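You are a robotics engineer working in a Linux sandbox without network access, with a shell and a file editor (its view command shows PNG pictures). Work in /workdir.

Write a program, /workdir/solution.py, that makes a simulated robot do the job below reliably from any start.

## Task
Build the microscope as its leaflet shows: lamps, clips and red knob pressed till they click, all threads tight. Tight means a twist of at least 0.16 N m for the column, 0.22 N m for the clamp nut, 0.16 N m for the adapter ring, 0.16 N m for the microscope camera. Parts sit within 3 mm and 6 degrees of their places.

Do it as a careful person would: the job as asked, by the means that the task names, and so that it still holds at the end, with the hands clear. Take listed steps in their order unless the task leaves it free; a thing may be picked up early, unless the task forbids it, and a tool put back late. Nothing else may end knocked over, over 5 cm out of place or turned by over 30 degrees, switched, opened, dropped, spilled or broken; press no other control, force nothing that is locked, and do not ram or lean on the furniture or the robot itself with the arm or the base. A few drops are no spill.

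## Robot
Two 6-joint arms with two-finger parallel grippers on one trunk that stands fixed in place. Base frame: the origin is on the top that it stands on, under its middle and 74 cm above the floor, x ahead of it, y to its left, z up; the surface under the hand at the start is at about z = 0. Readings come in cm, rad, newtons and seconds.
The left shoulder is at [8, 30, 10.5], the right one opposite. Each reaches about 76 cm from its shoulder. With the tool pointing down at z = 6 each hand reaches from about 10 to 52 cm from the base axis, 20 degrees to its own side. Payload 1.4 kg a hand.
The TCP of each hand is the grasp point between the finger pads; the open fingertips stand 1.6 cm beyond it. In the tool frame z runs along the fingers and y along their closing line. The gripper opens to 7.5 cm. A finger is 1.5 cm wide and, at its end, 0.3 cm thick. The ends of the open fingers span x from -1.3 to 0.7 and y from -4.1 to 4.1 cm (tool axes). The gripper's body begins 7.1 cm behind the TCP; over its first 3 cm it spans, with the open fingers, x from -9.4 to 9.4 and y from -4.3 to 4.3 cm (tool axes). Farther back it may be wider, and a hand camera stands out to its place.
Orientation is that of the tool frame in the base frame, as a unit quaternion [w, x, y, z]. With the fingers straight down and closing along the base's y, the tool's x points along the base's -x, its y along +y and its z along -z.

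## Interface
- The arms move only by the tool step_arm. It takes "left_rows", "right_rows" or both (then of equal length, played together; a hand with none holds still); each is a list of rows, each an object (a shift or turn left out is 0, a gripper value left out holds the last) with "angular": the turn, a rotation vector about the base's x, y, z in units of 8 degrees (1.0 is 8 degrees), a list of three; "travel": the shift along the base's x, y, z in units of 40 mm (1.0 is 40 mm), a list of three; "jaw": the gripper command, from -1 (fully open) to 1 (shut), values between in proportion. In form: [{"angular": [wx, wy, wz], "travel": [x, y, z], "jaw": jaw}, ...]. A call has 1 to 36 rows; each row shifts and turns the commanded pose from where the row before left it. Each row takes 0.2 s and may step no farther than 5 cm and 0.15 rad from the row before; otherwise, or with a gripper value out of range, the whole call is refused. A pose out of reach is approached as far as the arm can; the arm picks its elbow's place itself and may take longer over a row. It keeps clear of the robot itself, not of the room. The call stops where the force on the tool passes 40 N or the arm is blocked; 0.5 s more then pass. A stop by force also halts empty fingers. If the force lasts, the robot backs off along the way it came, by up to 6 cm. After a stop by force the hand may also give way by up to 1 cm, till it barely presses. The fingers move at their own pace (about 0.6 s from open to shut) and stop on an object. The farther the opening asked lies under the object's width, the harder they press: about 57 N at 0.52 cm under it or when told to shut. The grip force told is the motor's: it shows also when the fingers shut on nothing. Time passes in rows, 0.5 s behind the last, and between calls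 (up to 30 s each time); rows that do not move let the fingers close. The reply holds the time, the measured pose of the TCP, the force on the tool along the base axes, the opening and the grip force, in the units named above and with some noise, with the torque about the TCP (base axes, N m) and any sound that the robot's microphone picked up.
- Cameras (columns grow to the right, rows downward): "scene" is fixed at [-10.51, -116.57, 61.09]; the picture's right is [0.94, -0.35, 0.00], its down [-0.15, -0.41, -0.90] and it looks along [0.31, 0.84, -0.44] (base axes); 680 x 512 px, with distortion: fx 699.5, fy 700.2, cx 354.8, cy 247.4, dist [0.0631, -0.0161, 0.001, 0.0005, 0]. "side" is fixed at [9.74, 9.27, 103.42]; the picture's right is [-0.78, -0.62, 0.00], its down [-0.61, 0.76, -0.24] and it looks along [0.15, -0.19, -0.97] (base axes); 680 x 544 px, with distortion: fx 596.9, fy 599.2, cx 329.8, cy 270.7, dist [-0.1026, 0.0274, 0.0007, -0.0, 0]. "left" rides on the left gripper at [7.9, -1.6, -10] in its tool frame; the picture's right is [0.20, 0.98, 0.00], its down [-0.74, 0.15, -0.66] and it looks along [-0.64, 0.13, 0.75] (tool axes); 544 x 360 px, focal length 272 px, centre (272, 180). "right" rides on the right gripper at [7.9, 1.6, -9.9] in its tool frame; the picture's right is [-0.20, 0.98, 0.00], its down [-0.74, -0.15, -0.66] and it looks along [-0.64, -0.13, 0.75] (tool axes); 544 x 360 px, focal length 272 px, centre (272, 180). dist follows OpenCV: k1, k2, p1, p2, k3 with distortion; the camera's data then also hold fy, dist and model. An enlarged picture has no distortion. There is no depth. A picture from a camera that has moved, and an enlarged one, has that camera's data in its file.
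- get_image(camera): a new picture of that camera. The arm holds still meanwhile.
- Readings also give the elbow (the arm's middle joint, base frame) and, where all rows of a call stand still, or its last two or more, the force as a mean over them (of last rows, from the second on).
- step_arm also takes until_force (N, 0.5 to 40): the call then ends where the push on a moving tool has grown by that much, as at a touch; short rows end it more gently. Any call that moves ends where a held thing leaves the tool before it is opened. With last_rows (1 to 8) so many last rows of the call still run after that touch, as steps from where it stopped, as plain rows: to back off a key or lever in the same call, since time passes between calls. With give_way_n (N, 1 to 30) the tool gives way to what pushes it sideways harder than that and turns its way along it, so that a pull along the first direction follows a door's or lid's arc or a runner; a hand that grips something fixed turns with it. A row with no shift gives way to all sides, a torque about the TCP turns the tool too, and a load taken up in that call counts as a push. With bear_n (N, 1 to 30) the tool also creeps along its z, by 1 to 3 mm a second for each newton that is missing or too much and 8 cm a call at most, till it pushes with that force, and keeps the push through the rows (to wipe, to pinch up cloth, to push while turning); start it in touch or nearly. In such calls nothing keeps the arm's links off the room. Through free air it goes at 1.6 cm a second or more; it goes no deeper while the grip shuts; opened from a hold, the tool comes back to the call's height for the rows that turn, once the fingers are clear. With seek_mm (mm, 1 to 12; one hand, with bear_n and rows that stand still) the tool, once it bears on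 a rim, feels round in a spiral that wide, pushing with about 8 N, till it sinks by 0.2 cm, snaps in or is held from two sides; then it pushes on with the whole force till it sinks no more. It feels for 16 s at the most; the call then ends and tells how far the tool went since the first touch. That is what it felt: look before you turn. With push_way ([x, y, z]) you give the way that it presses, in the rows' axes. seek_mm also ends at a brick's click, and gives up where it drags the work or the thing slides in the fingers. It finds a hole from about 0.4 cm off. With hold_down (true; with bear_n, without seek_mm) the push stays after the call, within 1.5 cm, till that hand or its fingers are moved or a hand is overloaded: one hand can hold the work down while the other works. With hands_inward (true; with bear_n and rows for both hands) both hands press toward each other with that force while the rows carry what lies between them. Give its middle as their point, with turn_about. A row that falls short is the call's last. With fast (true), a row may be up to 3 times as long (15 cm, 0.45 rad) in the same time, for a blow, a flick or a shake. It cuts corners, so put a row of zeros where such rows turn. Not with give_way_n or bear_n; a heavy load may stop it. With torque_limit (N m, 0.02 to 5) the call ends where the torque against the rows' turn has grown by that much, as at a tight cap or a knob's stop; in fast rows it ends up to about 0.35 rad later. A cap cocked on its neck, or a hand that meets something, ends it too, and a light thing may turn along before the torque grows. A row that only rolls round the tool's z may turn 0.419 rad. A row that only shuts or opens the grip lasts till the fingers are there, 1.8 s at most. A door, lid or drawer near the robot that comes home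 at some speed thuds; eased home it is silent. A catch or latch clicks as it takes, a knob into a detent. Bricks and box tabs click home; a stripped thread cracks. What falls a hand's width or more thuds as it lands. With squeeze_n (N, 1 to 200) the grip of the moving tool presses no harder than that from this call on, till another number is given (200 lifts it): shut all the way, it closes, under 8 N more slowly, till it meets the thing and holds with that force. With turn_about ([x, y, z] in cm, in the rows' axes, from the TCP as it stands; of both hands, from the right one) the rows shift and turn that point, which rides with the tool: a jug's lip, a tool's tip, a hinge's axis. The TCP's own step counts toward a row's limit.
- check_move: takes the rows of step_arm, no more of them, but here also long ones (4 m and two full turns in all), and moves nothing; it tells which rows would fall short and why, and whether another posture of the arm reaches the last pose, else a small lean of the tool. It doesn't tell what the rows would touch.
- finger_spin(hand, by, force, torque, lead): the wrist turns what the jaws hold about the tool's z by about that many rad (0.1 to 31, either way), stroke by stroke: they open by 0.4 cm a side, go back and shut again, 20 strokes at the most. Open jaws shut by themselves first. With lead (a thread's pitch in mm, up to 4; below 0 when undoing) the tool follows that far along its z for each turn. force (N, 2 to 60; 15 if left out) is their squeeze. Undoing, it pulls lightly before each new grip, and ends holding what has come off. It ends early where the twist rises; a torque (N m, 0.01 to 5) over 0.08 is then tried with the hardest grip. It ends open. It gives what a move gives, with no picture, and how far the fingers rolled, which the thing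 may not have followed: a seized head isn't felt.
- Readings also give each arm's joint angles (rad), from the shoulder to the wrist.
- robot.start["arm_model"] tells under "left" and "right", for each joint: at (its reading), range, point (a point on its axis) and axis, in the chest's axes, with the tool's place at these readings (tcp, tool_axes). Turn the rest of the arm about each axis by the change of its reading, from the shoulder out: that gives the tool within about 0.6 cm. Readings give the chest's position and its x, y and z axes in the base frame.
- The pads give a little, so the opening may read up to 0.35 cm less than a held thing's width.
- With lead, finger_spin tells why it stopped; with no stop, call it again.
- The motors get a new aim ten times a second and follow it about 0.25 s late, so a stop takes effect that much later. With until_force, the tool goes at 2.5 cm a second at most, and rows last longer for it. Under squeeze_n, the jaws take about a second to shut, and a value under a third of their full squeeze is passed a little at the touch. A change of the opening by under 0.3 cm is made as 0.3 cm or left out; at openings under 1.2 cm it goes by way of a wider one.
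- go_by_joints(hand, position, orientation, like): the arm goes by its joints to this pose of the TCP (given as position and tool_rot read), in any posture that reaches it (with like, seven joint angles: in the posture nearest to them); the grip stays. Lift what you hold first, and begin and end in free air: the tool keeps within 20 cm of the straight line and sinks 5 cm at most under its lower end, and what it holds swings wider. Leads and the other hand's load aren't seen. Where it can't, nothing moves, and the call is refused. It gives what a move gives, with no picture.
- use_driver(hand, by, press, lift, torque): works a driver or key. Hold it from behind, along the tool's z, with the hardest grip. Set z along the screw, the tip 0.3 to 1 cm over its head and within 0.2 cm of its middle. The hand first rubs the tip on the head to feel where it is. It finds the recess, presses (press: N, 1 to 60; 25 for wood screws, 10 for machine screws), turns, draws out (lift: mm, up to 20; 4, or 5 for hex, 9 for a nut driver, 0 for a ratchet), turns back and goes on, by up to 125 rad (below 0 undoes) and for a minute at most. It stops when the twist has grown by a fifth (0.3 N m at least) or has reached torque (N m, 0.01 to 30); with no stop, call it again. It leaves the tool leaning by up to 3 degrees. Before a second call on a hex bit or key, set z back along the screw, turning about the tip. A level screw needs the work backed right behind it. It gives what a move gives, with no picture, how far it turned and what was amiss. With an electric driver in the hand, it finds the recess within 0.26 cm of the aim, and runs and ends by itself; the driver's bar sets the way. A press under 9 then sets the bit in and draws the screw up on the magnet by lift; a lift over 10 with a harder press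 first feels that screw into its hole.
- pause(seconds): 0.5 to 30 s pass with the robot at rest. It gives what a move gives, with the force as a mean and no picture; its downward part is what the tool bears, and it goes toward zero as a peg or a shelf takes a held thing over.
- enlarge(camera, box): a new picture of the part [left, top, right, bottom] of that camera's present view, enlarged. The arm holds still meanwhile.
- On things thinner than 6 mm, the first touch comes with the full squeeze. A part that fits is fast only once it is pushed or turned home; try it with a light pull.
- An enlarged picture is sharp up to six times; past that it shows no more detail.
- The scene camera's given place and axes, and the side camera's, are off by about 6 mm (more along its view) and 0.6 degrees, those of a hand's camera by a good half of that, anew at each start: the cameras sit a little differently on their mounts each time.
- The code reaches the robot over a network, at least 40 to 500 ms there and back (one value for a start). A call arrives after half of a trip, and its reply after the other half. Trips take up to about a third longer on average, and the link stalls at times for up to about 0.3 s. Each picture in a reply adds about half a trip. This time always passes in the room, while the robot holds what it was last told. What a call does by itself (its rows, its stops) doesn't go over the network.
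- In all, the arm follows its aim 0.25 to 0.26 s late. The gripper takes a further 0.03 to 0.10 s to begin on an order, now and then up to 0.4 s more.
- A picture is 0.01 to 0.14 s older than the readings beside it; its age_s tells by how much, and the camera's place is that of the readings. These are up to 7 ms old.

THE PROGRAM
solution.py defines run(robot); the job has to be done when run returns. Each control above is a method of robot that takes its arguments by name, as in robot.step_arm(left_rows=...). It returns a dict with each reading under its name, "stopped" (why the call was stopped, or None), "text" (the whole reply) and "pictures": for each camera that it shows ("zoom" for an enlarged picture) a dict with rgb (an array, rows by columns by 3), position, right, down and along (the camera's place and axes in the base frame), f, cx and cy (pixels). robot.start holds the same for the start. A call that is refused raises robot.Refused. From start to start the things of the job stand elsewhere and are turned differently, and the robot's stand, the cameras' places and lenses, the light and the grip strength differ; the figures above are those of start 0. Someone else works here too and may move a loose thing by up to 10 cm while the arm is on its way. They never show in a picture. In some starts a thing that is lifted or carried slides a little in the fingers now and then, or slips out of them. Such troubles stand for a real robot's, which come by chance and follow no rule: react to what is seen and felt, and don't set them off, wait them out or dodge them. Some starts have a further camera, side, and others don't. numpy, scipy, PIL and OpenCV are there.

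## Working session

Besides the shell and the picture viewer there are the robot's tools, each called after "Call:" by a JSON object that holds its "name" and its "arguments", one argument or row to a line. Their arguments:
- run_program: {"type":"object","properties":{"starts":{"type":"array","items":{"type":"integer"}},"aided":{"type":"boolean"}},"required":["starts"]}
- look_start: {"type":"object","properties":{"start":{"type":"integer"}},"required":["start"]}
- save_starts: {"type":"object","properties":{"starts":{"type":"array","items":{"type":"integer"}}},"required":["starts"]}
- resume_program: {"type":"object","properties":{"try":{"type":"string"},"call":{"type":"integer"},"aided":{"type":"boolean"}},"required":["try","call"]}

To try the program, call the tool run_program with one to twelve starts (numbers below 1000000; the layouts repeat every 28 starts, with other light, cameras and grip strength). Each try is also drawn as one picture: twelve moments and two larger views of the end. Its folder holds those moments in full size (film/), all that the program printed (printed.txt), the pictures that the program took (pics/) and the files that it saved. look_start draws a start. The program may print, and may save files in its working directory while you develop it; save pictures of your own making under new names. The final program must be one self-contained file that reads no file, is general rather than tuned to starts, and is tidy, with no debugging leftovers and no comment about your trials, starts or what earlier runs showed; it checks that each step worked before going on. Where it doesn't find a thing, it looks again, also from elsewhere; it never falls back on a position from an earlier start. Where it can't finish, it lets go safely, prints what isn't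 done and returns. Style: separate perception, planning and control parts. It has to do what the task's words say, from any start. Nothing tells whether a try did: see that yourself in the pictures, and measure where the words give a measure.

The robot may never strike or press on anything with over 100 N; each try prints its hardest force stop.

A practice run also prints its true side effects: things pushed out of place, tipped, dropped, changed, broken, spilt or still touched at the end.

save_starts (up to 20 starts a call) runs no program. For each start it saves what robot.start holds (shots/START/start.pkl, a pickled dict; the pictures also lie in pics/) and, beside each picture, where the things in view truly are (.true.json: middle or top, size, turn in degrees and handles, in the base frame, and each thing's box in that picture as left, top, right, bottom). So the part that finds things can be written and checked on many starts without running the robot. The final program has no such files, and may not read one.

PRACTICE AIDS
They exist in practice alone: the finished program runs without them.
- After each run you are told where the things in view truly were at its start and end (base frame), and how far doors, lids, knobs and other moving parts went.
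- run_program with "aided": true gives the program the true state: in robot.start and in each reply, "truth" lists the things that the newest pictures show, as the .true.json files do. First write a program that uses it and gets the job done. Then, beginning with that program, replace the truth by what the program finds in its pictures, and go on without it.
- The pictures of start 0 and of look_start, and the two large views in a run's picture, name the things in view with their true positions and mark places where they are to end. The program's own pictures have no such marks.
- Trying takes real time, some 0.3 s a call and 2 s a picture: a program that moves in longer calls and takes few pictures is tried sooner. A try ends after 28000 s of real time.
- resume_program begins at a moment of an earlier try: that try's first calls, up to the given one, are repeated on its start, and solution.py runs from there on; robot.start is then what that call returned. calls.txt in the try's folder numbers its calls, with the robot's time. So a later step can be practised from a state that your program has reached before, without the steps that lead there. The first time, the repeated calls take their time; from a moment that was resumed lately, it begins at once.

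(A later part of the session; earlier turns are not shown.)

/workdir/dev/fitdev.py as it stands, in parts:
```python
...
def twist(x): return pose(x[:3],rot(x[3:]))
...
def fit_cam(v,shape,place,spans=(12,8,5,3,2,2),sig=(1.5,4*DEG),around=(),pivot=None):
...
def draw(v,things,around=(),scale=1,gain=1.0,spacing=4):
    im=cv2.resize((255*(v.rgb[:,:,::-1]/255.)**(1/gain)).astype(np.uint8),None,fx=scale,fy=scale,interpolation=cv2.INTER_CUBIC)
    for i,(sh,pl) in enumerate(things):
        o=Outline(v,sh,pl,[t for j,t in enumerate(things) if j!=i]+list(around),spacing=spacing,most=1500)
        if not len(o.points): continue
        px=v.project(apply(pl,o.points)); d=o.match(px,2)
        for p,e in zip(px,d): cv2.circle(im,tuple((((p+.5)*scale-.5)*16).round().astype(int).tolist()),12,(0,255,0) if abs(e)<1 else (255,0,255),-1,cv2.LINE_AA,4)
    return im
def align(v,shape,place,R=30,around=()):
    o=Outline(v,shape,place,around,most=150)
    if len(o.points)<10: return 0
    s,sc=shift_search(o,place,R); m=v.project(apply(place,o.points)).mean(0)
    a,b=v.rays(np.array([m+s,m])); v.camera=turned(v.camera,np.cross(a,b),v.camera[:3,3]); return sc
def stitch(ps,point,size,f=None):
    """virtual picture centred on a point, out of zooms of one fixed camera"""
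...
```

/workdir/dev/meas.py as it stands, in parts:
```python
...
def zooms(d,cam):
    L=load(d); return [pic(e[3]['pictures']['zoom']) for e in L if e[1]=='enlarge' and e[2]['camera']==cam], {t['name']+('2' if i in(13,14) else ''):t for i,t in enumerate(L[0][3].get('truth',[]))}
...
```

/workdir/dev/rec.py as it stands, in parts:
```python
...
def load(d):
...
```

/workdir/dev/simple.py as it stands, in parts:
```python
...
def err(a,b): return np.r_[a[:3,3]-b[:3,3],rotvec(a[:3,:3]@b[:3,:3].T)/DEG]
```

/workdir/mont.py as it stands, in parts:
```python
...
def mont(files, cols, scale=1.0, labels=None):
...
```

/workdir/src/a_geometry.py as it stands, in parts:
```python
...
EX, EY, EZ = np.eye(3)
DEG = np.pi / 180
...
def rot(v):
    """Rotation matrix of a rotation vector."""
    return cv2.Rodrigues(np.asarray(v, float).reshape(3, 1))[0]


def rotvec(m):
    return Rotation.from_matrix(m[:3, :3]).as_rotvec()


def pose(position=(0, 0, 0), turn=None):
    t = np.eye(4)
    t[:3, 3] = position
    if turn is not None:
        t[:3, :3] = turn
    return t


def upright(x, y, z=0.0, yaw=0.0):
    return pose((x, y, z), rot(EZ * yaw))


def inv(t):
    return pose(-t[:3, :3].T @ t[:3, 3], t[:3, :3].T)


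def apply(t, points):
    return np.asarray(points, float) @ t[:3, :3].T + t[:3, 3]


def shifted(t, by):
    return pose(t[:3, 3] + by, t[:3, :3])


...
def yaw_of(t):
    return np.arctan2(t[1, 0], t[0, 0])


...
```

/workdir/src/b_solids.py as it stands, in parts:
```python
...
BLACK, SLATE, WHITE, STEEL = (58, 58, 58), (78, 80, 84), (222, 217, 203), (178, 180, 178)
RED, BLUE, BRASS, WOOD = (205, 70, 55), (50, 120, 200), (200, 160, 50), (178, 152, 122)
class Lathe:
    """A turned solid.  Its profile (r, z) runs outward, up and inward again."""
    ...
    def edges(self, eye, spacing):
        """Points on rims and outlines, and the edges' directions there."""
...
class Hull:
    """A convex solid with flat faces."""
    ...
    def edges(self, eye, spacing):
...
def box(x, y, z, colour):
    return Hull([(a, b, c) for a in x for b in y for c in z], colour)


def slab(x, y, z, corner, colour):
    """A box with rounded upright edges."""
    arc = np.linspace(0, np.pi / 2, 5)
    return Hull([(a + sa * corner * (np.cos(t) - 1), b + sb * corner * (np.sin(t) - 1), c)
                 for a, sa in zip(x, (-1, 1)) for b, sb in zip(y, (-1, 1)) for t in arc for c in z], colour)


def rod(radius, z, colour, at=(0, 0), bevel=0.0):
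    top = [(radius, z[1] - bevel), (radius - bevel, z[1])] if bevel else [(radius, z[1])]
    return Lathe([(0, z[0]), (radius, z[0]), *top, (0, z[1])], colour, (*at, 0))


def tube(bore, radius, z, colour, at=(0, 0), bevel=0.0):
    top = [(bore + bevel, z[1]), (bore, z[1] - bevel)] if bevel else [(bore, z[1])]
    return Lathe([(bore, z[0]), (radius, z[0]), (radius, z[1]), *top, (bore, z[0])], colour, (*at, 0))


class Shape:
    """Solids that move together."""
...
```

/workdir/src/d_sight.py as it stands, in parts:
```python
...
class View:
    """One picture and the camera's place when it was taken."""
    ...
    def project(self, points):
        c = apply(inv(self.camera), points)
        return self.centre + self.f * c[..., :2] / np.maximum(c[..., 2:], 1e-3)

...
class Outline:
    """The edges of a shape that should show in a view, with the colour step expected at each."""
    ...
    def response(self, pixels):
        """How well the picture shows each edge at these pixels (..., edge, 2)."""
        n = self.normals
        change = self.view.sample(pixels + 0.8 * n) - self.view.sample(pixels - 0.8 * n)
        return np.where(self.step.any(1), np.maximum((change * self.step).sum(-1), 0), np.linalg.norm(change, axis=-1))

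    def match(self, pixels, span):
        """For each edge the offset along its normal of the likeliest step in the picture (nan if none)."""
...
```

View /workdir/v/a.png

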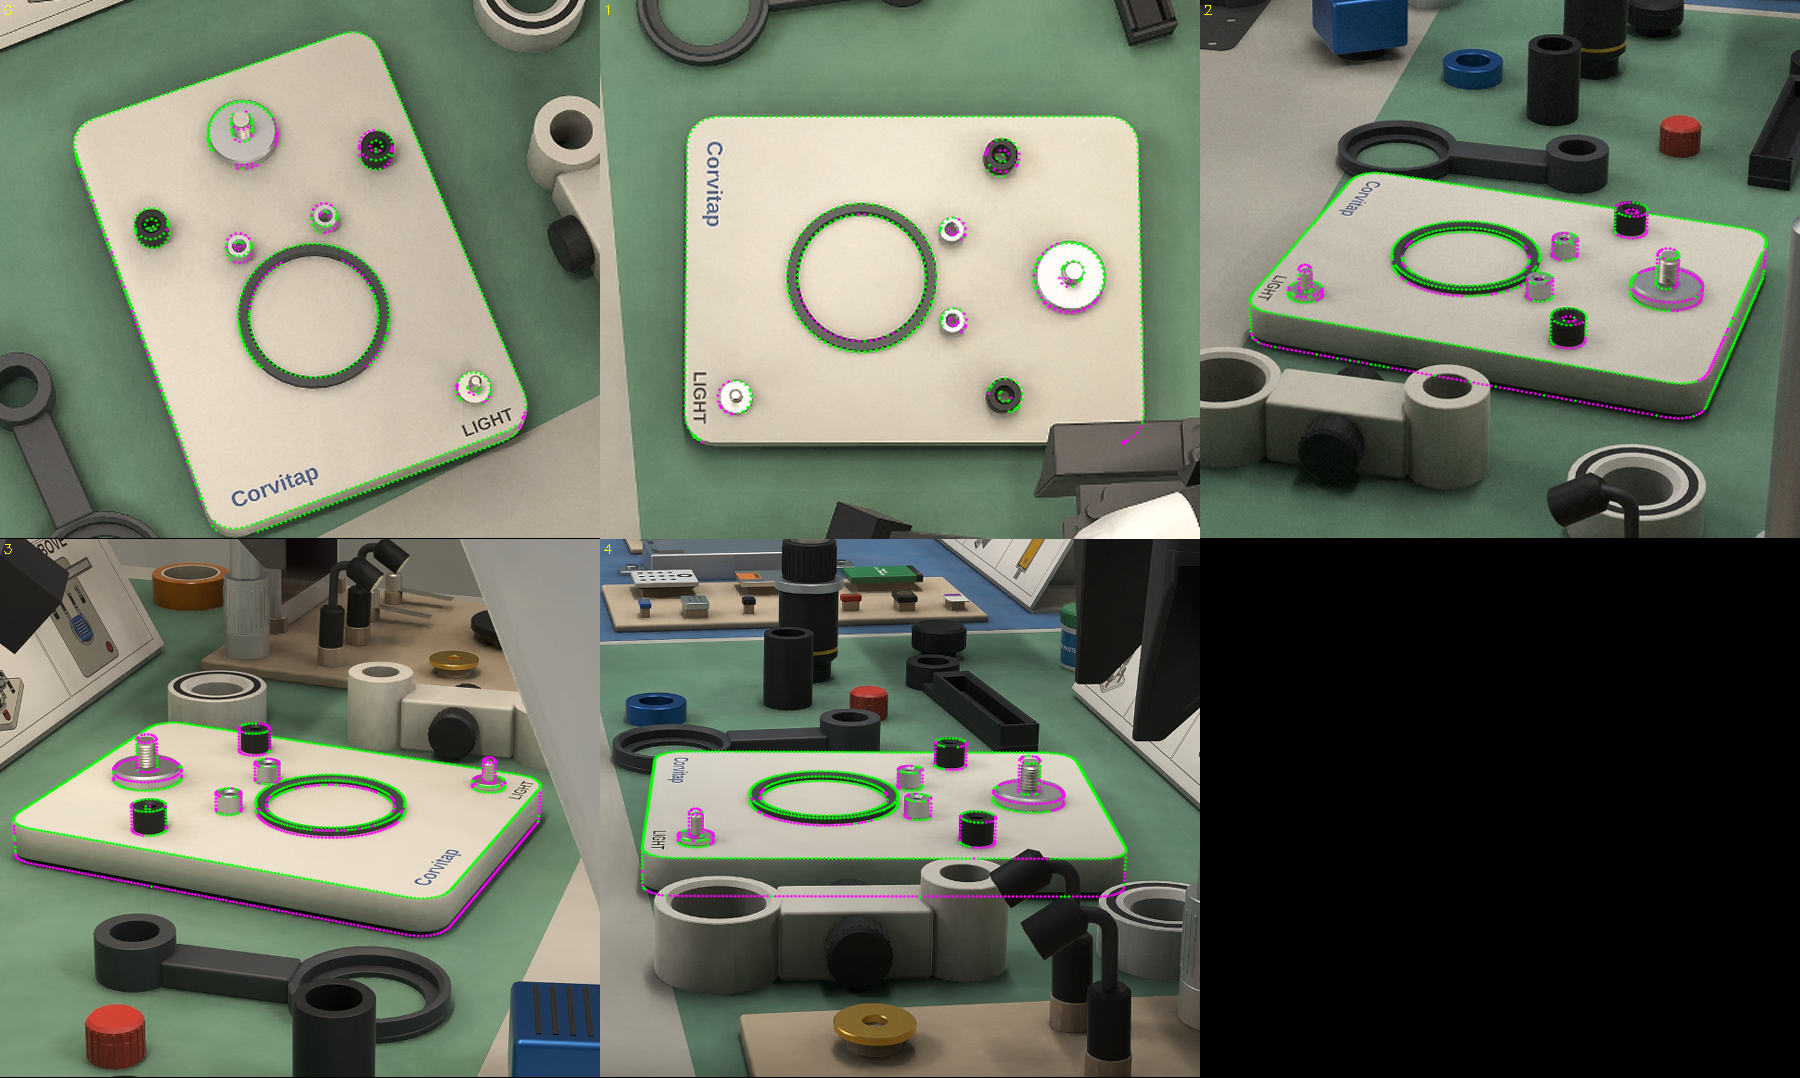

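```bash
cd /workdir; cat > dev/pm.py <<'E'
"""dev only: parametric models for measuring"""
import sys; sys.path.insert(0,'/workdir/src')
from b_solids import *
def G(p): return lambda k,v=None:p.setdefault(k,v)
def base(p):
    g=G(p); top=2.0; cy=g('coly',7.5)
    return Shape(slab((-8,8),(-11,11),(g('bot',0.4),top),g('corner',1.4),WHITE),
       tube(g('rin',3.1),g('rout',3.6),(top,g('ringtop',2.3)),SLATE,(0,g('sty',-2.5)),g('rbev',0.12)),
       rod(g('flr',1.7),(top,g('flz',2.4)),STEEL,(0,cy),0.05), rod(g('studr',0.5),(p['flz'],g('studz',4.0)),STEEL,(0,cy),0.1),
       rod(g('kr',0.8),(top,g('kz',2.2)),STEEL,(g('kx',5.8),g('ky',-8.6))), rod(g('ksr',0.3),(p['kz'],g('ksz',3.3)),STEEL,(p['kx'],p['ky']),0.12),
       *[tube(g('lb',0.3),g('lr',0.8),(top,g('lz',3.2)),BLACK,(s*g('lx',5.8),g('ly',4.3)),g('lbev',0.15)) for s in (-1,1)],
       *[tube(g('cb',0.22),g('cr',0.6),(top,g('cz',2.8)),STEEL,(s*g('cx',2.2),g('cy',1.9)),g('cbev',0.14)) for s in (-1,1)])
def knob(p): g=G(p); return Shape(rod(g('r',1.1),(0,g('h',1.7)),RED,bevel=g('b',0.15)))
def plate(p): g=G(p); return Shape(rod(g('r',3.0),(0,g('h',0.6)),BLACK))
def washer(p): g=G(p); return Shape(tube(g('bore',0.46),g('r',1.5),(0,g('h',0.3)),BRASS))
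def collar(p): g=G(p); return Shape(tube(g('bore',1.04),g('r',1.7),(0,g('h',1.2)),BLUE))
def spacer(p): g=G(p); return Shape(tube(g('bore',1.04),g('r',1.45),(0,g('h',4.5)),BLACK))
def ringlight(p):
    g=G(p); h=g('h',2.2); b=g('bore',1.6)
    return Shape(Lathe([(b,0),(g('r',2.75),0),(p['r'],h),(g('r1',2.5),h),(g('r2',2.1),h),(g('r3',1.9),h),(b,g('z3',1.9)),(b,0)],WHITE,paint={3:BLACK}))
def lens(p):
    g=G(p); r=g('r',1.85)
    return Shape(Lathe([(0,0),(g('r0',1.45),0),(p['r0'],g('z0',0.9)),(r,g('z1',1.3)),(r,g('y0',1.8)),(r,g('y1',2.0)),(r,g('f0',5.9)),(g('rf',2.17),p['f0']),(p['rf'],g('f1',6.5)),(g('rg',1.7),p['f1']),(p['rg'],g('g1',8.9)),(g('rt',1.18),p['g1']),(p['rt'],g('t1',9.35)),(g('rt2',1.03),g('h',9.5)),(g('rb',0.88),p['h']),(0,p['h'])],BLACK,paint={4:BRASS,6:STEEL,7:STEEL,8:STEEL,11:STEEL,12:STEEL,13:STEEL}))
def nut(p):
    g=G(p); return Shape(Lathe([(0,0),(g('r0',1.1),0),(p['r0'],g('z0',0.7)),(g('r',1.72),p['z0']),(p['r'],g('z1',2.0)),(g('r2',1.5),g('h',2.2)),(0,p['h'])],BLACK))
def adapter(p):
    g=G(p); return Shape(Lathe([(0,0),(g('r',1.78),0),(p['r'],g('z0',1.7)),(g('rt',1.18),p['z0']),(p['rt'],g('t1',2.15)),(g('rt2',1.03),g('h',2.3)),(g('rb',0.88),p['h']),(0,p['h'])],STEEL,paint={6:BLACK}))
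def camera(p):
    g=G(p); w=g('w',2.3)
    return Shape(rod(g('r0',1.55),(0,g('z0',0.9)),BLACK),slab((-w,w),(-w,w),(p['z0'],g('h',4.2)),0.3,BLUE),*[box((-g('sl',1.6),p['sl']),(k*g('sp',0.6)-g('sw',0.1),k*p['sp']+p['sw']),(p['h'],p['h']+0.02),BLACK) for k in np.arange(-2.5,3)])
def column(p):
    g=G(p); return Shape(Lathe([(0,0),(g('r0',1.4),0),(p['r0'],g('z0',5.0)),(g('r0b',1.3),p['z0']+0.1),(g('r',1.0),p['z0']+0.1),(p['r'],g('z1',17.8)),(g('r2',0.7),g('z2',18.2)),(g('rs',0.39),p['z2']),(p['rs'],g('h',20.0)-.1),(p['rs']-.1,p['h']),(0,p['h'])],STEEL))
def lampbracket(p):
    g=G(p); b=g('rb',2.3); c=g('rc',2.85); R=g('R',3.25); y=-g('d',10.0)
    return Shape(tube(g('bore',1.04),g('r',1.65),(0,g('h',2.0)),SLATE),box((-g('w',1.0),p['w']),(y+R-.1,-1.4),(0,g('ah',1.1)),SLATE),
      Lathe([(b,0),(R,0),(R,g('rh',1.0)),(g('rc2',3.05),p['rh']),(c,g('rh2',0.8)),(c,g('floor',0.3)),(b,p['floor']),(b,0)],SLATE,(0,y,0)))
def focusarm(p):
    g=G(p); y=-g('d',10.0); b=g('rb',1.92); R=g('R',2.55); rh=g('rh',3.0)
    return Shape(tube(g('bore',1.04),g('r',1.8),(0,g('h',4.0)),WHITE),box((-g('w',1.5),p['w']),(g('y0',-7.75),g('y1',-1.7)),(0,g('ah',3.0)),WHITE),
      Lathe([(b,0),(R,0),(R,rh),(g('rb2',2.2),rh),(b,g('rh2',2.7)),(b,0)],WHITE,(0,y,0)),
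      *[Lathe([(0,p['w']),(g('kr',1.3),p['w']),(p['kr'],g('kw',2.8)-.15),(p['kr']-.15,p['kw']),(0,p['kw'])],BLACK,(0,g('ky',-4.7),g('kz',1.5)),rot(EY*s*np.pi/2)) for s in (-1,1)])
def screenbracket(p):
    g=G(p); w=g('w',1.1); i=g('wi',0.78); x0=g('x0',3.6); x1=g('x1',15.4); h=g('wh',1.8); t=g('t',0.3); ah=g('ah',0.7)
    return Shape(tube(g('bore',1.04),g('r',1.6),(0,g('h',1.6)),BLACK),box((1.3,x1),(-w,w),(0,ah),BLACK),
      *[box((x0,x1),sorted((s*i,s*w)),(ah,h),BLACK) for s in (-1,1)],box((x0,x0+t),(-w,w),(ah,h),BLACK),box((x1-t,x1),(-w,w),(ah,h),BLACK))
def monitor(p):
    g=G(p); t=g('t',0.7); w=g('w',5.5)
    return Shape(box((-w,w),(-t,t),(0,g('h',7.2)),STEEL),box((-g('sw',5.0),p['sw']),(-t-.02,-t),(g('s0',1.4),g('s1',6.8)),BLACK))
def clip(p):
    g=G(p); w=g('w',0.35); z=g('bz',0.1); ze=g('bze',0.1)
    return Shape(rod(g('r',0.56),(0,g('h',1.4)),STEEL,bevel=g('b',0.12)),Hull([(x,y,zz+dz) for x in (-w,w) for y,zz in ((-.4,z),(-g('L',4.25),ze)) for dz in (-0.05,0)],STEEL))
def link(a,b,profile,colour):
    a,b=np.array(a,float),np.array(b,float); return Lathe(profile(np.linalg.norm(b-a)),colour,a,rot(EX*np.arctan2(-(b-a)[1],(b-a)[2])))
def lamp(p):
    g=G(p); rn=g('rn',0.27); rh=g('rh',0.85); cyl=lambda L:[(0,0),(rn,0),(rn,L),(0,L)]
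    return Shape(rod(g('r',0.75),(0,g('h',2.4)),BLACK),rod(rn,(p['h'],g('nz',4.7)),BLACK),
      link((0,0,p['nz']),(0,g('by',-0.35),g('bz',5.3)),cyl,BLACK),link((0,p['by'],p['bz']),(0,g('hy',-1.0),g('hz',5.45)),cyl,BLACK),
      link((0,p['hy'],p['hz']),(0,g('ey',-2.6),g('ez',4.3)),lambda L:[(0,0),(g('r1',0.5),0),(rh,g('c',0.35)),(rh,L),(0,L)],BLACK))
def tray(p):
    g=G(p); h=g('h',0.5); 
    return Shape(slab((g('x0',-11.),g('x1',9.5)),(g('y0',-10.),g('y1',10.)),(0,h),0.3,WOOD),
      *[rod(g('lr',0.8),(h,g('lz',1.9)),WOOD,(g('lx%d'%k,x),g('ly',2.3))) for k,x in enumerate((-7.2,-2.5))],
      *[rod(g('cr',0.6),(h,1.5),WOOD,(g('cx%d'%k,x),g('cy',3.25))) for k,x in enumerate((2.5,7.0))],
      rod(g('wr',1.0),(h,1.5),WOOD,(-6.2,-5.4)),rod(g('pr',2.0),(h,1.5),WOOD,(2.0,-7.0)),
      Lathe([(.46,0),(1.5,0),(1.5,.3),(.46,.3),(.46,0)],BRASS,(-6.2,-5.4,1.5)),rod(3.0,(1.5,2.1),BLACK,(2.0,-7.0)))
E
cat > dev/shapefit.py <<'E'
from fitdev import *
from scipy.spatial import cKDTree
import pm
def shapefit(fn,p,groups,dof,spans=(14,10,7,5,4,3,3),cams=False,sigp=0.15,fixed=()):
    """groups: list of dict(views=[..],place=T,around=[..]); dof: indexes of twist (world frame about the origin of the part)"""
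    fn(p); keys=[k for k in p if k not in fixed]; p0=dict(p)
    for span in spans:
        sh=fn(p); shs=[fn(dict(p,**{k:p[k]+1e-4})) for k in keys]; rows=[]; n=len(keys); blocks=[]
        for g in groups:
            g['i']=n; n+=len(dof)
            for v in g['views']:
                v.i=n; n+=6*cams
        A=np.zeros((n,n)); b=np.zeros(n); data=[]
        for g in groups:
            pl=g['place']
            for v in g['views']:
                o=Outline(v,sh,pl,g.get('around',()),most=900)
                if len(o.points)<5: continue
                W=apply(pl,o.points); px=v.project(W); d=o.match(px,span); ok=np.isfinite(d); J=np.zeros((len(W),n))
                eye=v.camera[:3,3]; sp=4*max(np.linalg.norm(apply(pl,sh.middle)-eye),5)/v.f
                e0=sh.edges(pl,eye,sp)[0]; idx=cKDTree(e0).query(o.points)[1]
                for k,s2 in enumerate(shs):
                    e=s2.edges(pl,eye,sp)[0]; e=e[idx] if len(e)==len(e0) else e[cKDTree(e).query(o.points)[1]]
                    J[:,k]=np.clip(((v.project(apply(pl,e))-px)*o.normals).sum(1)/1e-4,-150,150)
                for j,k in enumerate(dof):
                    J[:,g['i']+j]=((v.project(apply(mv(pl,np.eye(6)[k]*1e-4),o.points))-px)*o.normals).sum(1)/1e-4
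                if cams:
                    c=v.camera
                    for k in range(6):
                        v.camera=c@twist(np.eye(6)[k]*1e-4); J[:,v.i+k]=((v.project(W)-px)*o.normals).sum(1)/1e-4
                    v.camera=c
                data.append((J[ok],d[ok]))
        J=np.vstack([a for a,_ in data]); d=np.concatenate([a for _,a in data]); x=np.zeros(n)
        Pr=np.full(n,1.0); Pr[:len(keys)]=4/sigp**2; e=np.zeros(n); e[:len(keys)]=[p[k]-p0[k] for k in keys]
        for g in groups:
            for v in g['views']:
                if cams:
                    t=inv(v.told)@v.camera; e[v.i:v.i+6]=np.r_[t[:3,3],rotvec(t)]; Pr[v.i:v.i+6]=getattr(v,'prior',[4,4,2,3e4,3e4,3e4])
        for it in range(6):
            w=1/(1+((d-J@x)/(0.3*span))**2)**2; H=J.T@(J*w[:,None])+np.diag(Pr); x=np.linalg.solve(H,J.T@(w*d)-Pr*e)
        for k,key in enumerate(keys): p[key]+=x[k]
        for g in groups:
            t=np.zeros(6); t[dof]=x[g['i']:g['i']+len(dof)]; g['place']=mv(g['place'],t)
            for v in g['views']:
                if cams: v.camera=v.camera@twist(x[v.i:v.i+6])
    sd=np.sqrt(np.diag(np.linalg.inv(H)))*3
    print(fn.__name__,'inl %.2f'%(abs(d-J@x)<1).mean(),' '.join('%s=%.2f%s'%(k,p[k],'?' if sd[i]>0.05 else '') for i,k in enumerate(keys)))
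    return fn(p)
def mv(pl,x): return pose(pl[:3,3]+x[:3],rot(x[3:])@pl[:3,:3])
E
cat > t2.py <<'E'
import sys,time,pickle; sys.path.insert(0,'dev')
from shapefit import *
from meas import zooms
p={}; sh=pm.base(p); groups=[]; Z={}
for s in (1,6,27):
    vs=[]
    for cam in ('side','scene'):
        ps,T=zooms(f'runs/007_start{s}',cam); t=T['microscope base']; pl=upright(*t['centre'][:2],0,t['yaw']*DEG)
        v=View(stitch(ps,t['centre'],(29,26),ps[0]['f'])); align(v,sh,pl,70); fit_cam(v,sh,pl,sig=(1,1*DEG)); vs.append(v); Z[s,cam]=(ps,T,v)
    groups.append(dict(views=vs,place=pl))
shapefit(pm.base,p,groups,[5],cams=True,spans=(8,6,4,3,3,2))
pickle.dump({k:(ps,T,v.camera) for k,(ps,T,v) in Z.items()},open('dev/Z.pkl','wb'))
for g in groups: print(g['place'][:2,3],yaw_of(g['place'])/DEG,[err(v.camera,v.told) for v in g['views']])
E
python3 t2.py
cat > t3.py <<'E'
import sys,time,pickle; sys.path.insert(0,'dev')
from shapefit import *
Z=pickle.load(open('dev/Z.pkl','rb'))
spec={'knob':('dimmer knob',(0,0,0)),'plate':('stage plate',(0,0,1.5)),'washer':('brass washer',(0,0,1.5)),'collar':('collar',(0,0,0)),'spacer':('spacer tube',(0,0,0)),'ringlight':('ring light',(0,0,0)),'lens':('zoom lens',(0,0,0)),
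'lampbracket':('lamp bracket',(0,5.8,0)),'focusarm':('focus arm',(0,5.4,0)),'screenbracket':('screen bracket',(-6.95,0,0)),'monitor':('small monitor',(0,0,.8)),'clip':('stage clip2',(0,1.85,1.5)),'lamp':('spot lamp2',(0,1.35,1.9)),
'tray':('stage plate',(-2,7,0)),'column':('stage plate',(-9.0,15.0,0.5))}
L=[]
for name in sys.argv[1:]:
    fn=getattr(pm,name); p={}; sh=fn(p); groups=[]
    for s in (1,6,27):
        T=Z[s,'side'][1]
        if name in spec:
            t=T[spec[name][0]]; pl=upright(*t['centre'][:2],0,t['yaw']*DEG)@pose(spec[name][1])
        else:
            ps,_,c=Z[s,'side']; v=View(stitch(ps,(24,22,2),(34,34),ps[0]['f']*.4),c); best=(0,None)
            for yaw in (np.arange(0,180,6)*DEG if name=='camera' else [0]):
                pl=upright(24,22,0,yaw); o=Outline(v,sh,pl,most=100); G=np.array([(x,y,0) for x in np.arange(-13,13,.15) for y in np.arange(-12,12,.15)])
                if name=='camera': G=G[::3]
                sc=np.concatenate([np.minimum(o.response(v.project(apply(pl,o.points)+g[:,None])),0.3).mean(1) for g in np.array_split(G,20)])
                for k,t in T.items(): sc[np.hypot(*(G[:,:2]+(24,22)-t['centre'][:2]).T)<3.5]=0
                if sc.max()>best[0]: best=(sc.max(),shifted(pl,G[sc.argmax()]))
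            pl=best[1]; print(name,s,best[0],pl[:2,3])
        vs=[]
        for cam in ('side','scene'):
            ps,_,c=Z[s,cam]; v=View(stitch(ps,apply(inv(c)@np.eye(4),apply(pl,sh.middle))@np.array([ps[0]['right'],ps[0]['down'],ps[0]['along']])+ps[0]['position'],(2*sh.reach+1,)*2),c)
            if name=='lamp' and cam=='side': pl=pl@pose(turn=rot(EX*3*DEG))
            c0=v.camera; sc=align(v,sh,pl,24)
            if sc>0.07: vs.append(v); v.told=v.camera; v.prior=[400,400,400,1e5,1e5,1e8]
        groups.append(dict(views=vs,place=pl))
    sh=shapefit(fn,p,groups,[3,4,5] if name=='lamp' else [5],cams=True,spans=(40,30,20,14,10,7,5,4,3,3) if name=='tray' else (14,10,7,5,4,3,3))
    L+=[draw(v,[(sh,g['place'])],scale=300/v.size[0],gain=1.4,spacing=max(4,v.size[0]/60)) for g in groups for v in g['views']]+[np.zeros((9,9,3),np.uint8)]*(6-sum(len(g['views']) for g in groups))
cv2.imwrite('v/a.png',mont(L,6))
E
python3 t3.py knob plate washer collar spacer ringlight lens; python3 t3.py nut adapter camera column
```

```text
base inl 0.87 coly=7.54 bot=0.41 corner=1.34 rin=3.05 rout=3.61 ringtop=2.33 sty=-2.51 rbev=0.11 flr=1.71 flz=2.61 studr=0.50 studz=4.06 kr=0.77 kz=2.29 kx=5.83 ky=-8.53 ksr=0.30 ksz=3.36 lb=0.33 lr=0.80 lz=3.23 lx=5.83 ly=4.23 lbev=0.12 cb=0.22 cr=0.56 cz=2.96 cx=2.21 cy=1.80 cbev=0.12?
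[32.2 -7.7] -96.3651644500256 [array([-0.314,  0.072, -0.043, -0.264, -0.098,  0.333]), array([-0.629, -0.458, -0.108,  0.16 , -0.224,  0.153])]
[34.8 -6.7] -95.45718488273185 [array([-0.457, -0.403,  0.116,  0.476,  0.106, -0.085]), array([-0.74 ,  0.957,  0.046, -0.129,  0.322, -0.138])]
[32.1 -7.1] -98.0480833255087 [array([-0.086,  0.674,  0.605,  0.085,  0.297, -0.165]), array([ 0.478, -0.773,  0.206, -0.339, -0.666, -0.132])]
knob inl 0.89 r=1.11 h=1.66 b=0.14
plate inl 0.75 r=2.97 h=0.54
washer inl 0.85 bore=0.45 r=1.50 h=0.25
collar inl 0.81 bore=1.06 r=1.77 h=1.18
spacer inl 0.90 bore=1.04 r=1.50 h=4.46
ringlight inl 0.91 h=2.18 bore=1.50 r=2.80 r1=2.50 r2=2.10 r3=1.80 z3=1.87
lens inl 0.77 r=1.90 r0=1.50 z0=1.01? z1=1.42 y0=1.86 y1=2.08 f0=5.93 rf=2.20 f1=6.46 rg=1.71 g1=8.88 rt=1.21 t1=9.31 rt2=1.11 h=9.42 rb=0.90
nut 1 0.1732582916030991 [33.8 29.2]
nut 6 0.20821792846955403 [30.95 22.3 ]
nut 27 0.1679995347258743 [12.5 12.4]
nut inl 0.79 r0=1.18 z0=0.79 r=1.80 z1=2.08 r2=1.61? h=2.27?
adapter 1 0.19225493368482477 [34.55 29.65]
adapter 6 0.23083867657265547 [16.55 24.4 ]
adapter 27 0.18463934455973763 [14.45 12.25]
adapter inl 0.72 r=1.80 z0=1.78 rt=1.21 t1=2.22 rt2=1.09 h=2.33 rb=0.90
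camera 1 0.2221386123688117 [17. 22.]
camera 6 0.24313169990699393 [16.25 14.2 ]
camera 27 0.2584104808317886 [13.55 11.5 ]
camera inl 0.79 w=2.33 r0=1.57 z0=0.92 h=4.17 sl=1.64 sp=0.60 sw=0.11
column inl 0.81 r0=1.41 z0=4.86 r0b=1.41 r=1.01 z1=17.99 r2=0.77 z2=18.23 rs=0.39 h=19.96
```

View /workdir/v/a.png

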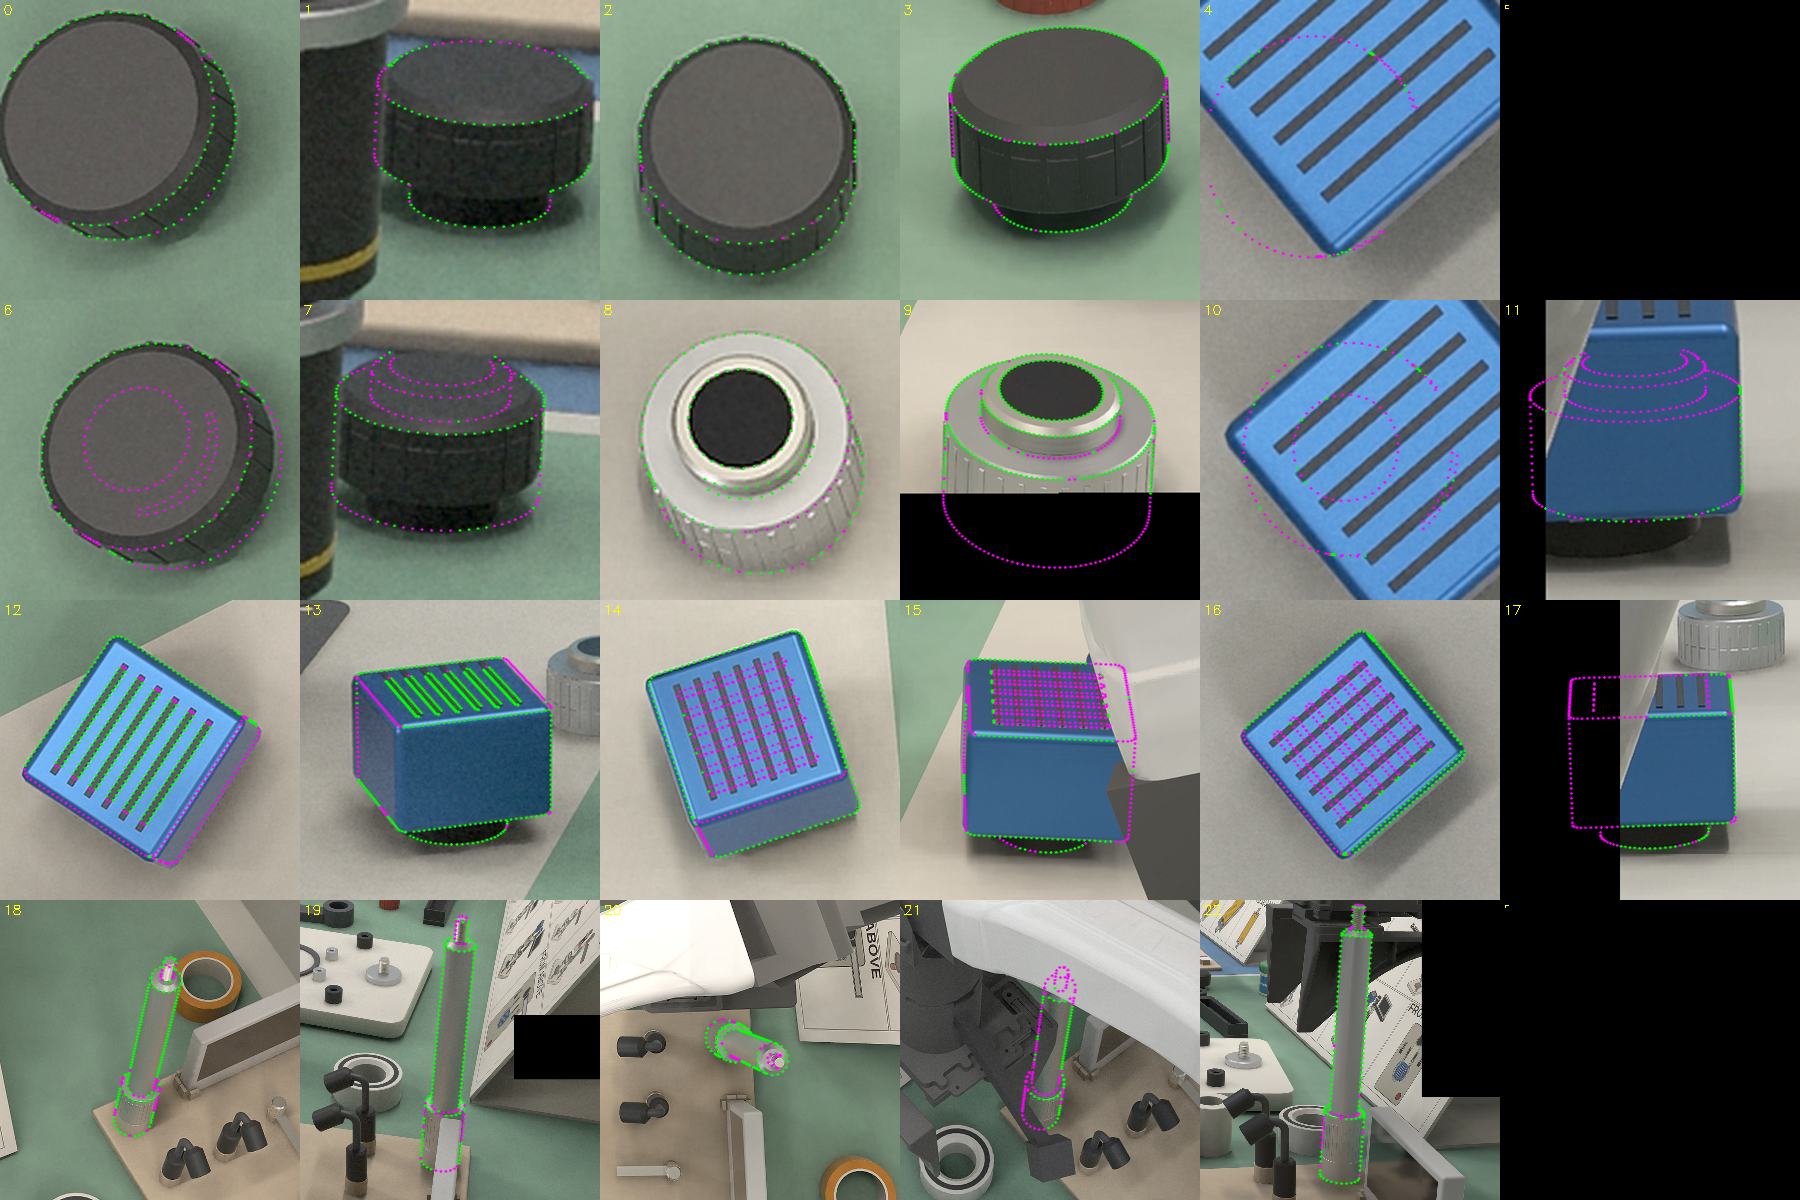

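```bash
cd /workdir; sed -i "s/scale=300\/v.size\[0\]/scale=260\/v.size[0]/" t3.py; python3 t3.py lampbracket focusarm screenbracket monitor clip lamp tray
```

```text
lampbracket inl 0.92 rb=2.28 rc=2.86 R=3.32 d=10.05 bore=1.03 r=1.71 h=1.94 w=1.00 ah=1.11 rh=0.93 rc2=3.00 rh2=0.75 floor=0.25
focusarm inl 0.86 d=10.05 rb=1.94 R=2.61 rh=2.94 bore=1.03 r=1.80 h=3.95 w=1.47 y0=-7.78? y1=-1.60 ah=2.91 rb2=2.08 rh2=2.77 kr=1.31 kw=2.81 ky=-4.52 kz=1.45
screenbracket inl 0.89 w=1.15 wi=0.68 x0=3.48 x1=15.43 wh=1.75 t=0.44 ah=0.66 bore=1.04 r=1.70 h=1.52
monitor inl 0.87 t=0.70 w=5.42 h=7.01 sw=4.98 s0=1.63 s1=6.63
clip inl 0.75 w=0.36 bz=0.16 bze=-0.17 r=0.57 h=1.22 b=0.13 L=4.22
lamp inl 0.83 rn=0.27 rh=0.75 r=0.75 h=2.29 nz=4.65 by=-0.28 bz=5.05 hy=-1.04 hz=5.34 ey=-2.73 ez=4.36 r1=0.50 c=0.25
tray inl 0.77 h=0.62 x0=-9.57 x1=9.46 y0=-9.99 y1=10.07 lr=0.80 lz=1.86 lx0=-7.25 ly=2.25 lx1=-2.53 cr=0.59 cx0=2.50 cy=3.26 cx1=7.03 wr=1.44 pr=1.88?
```

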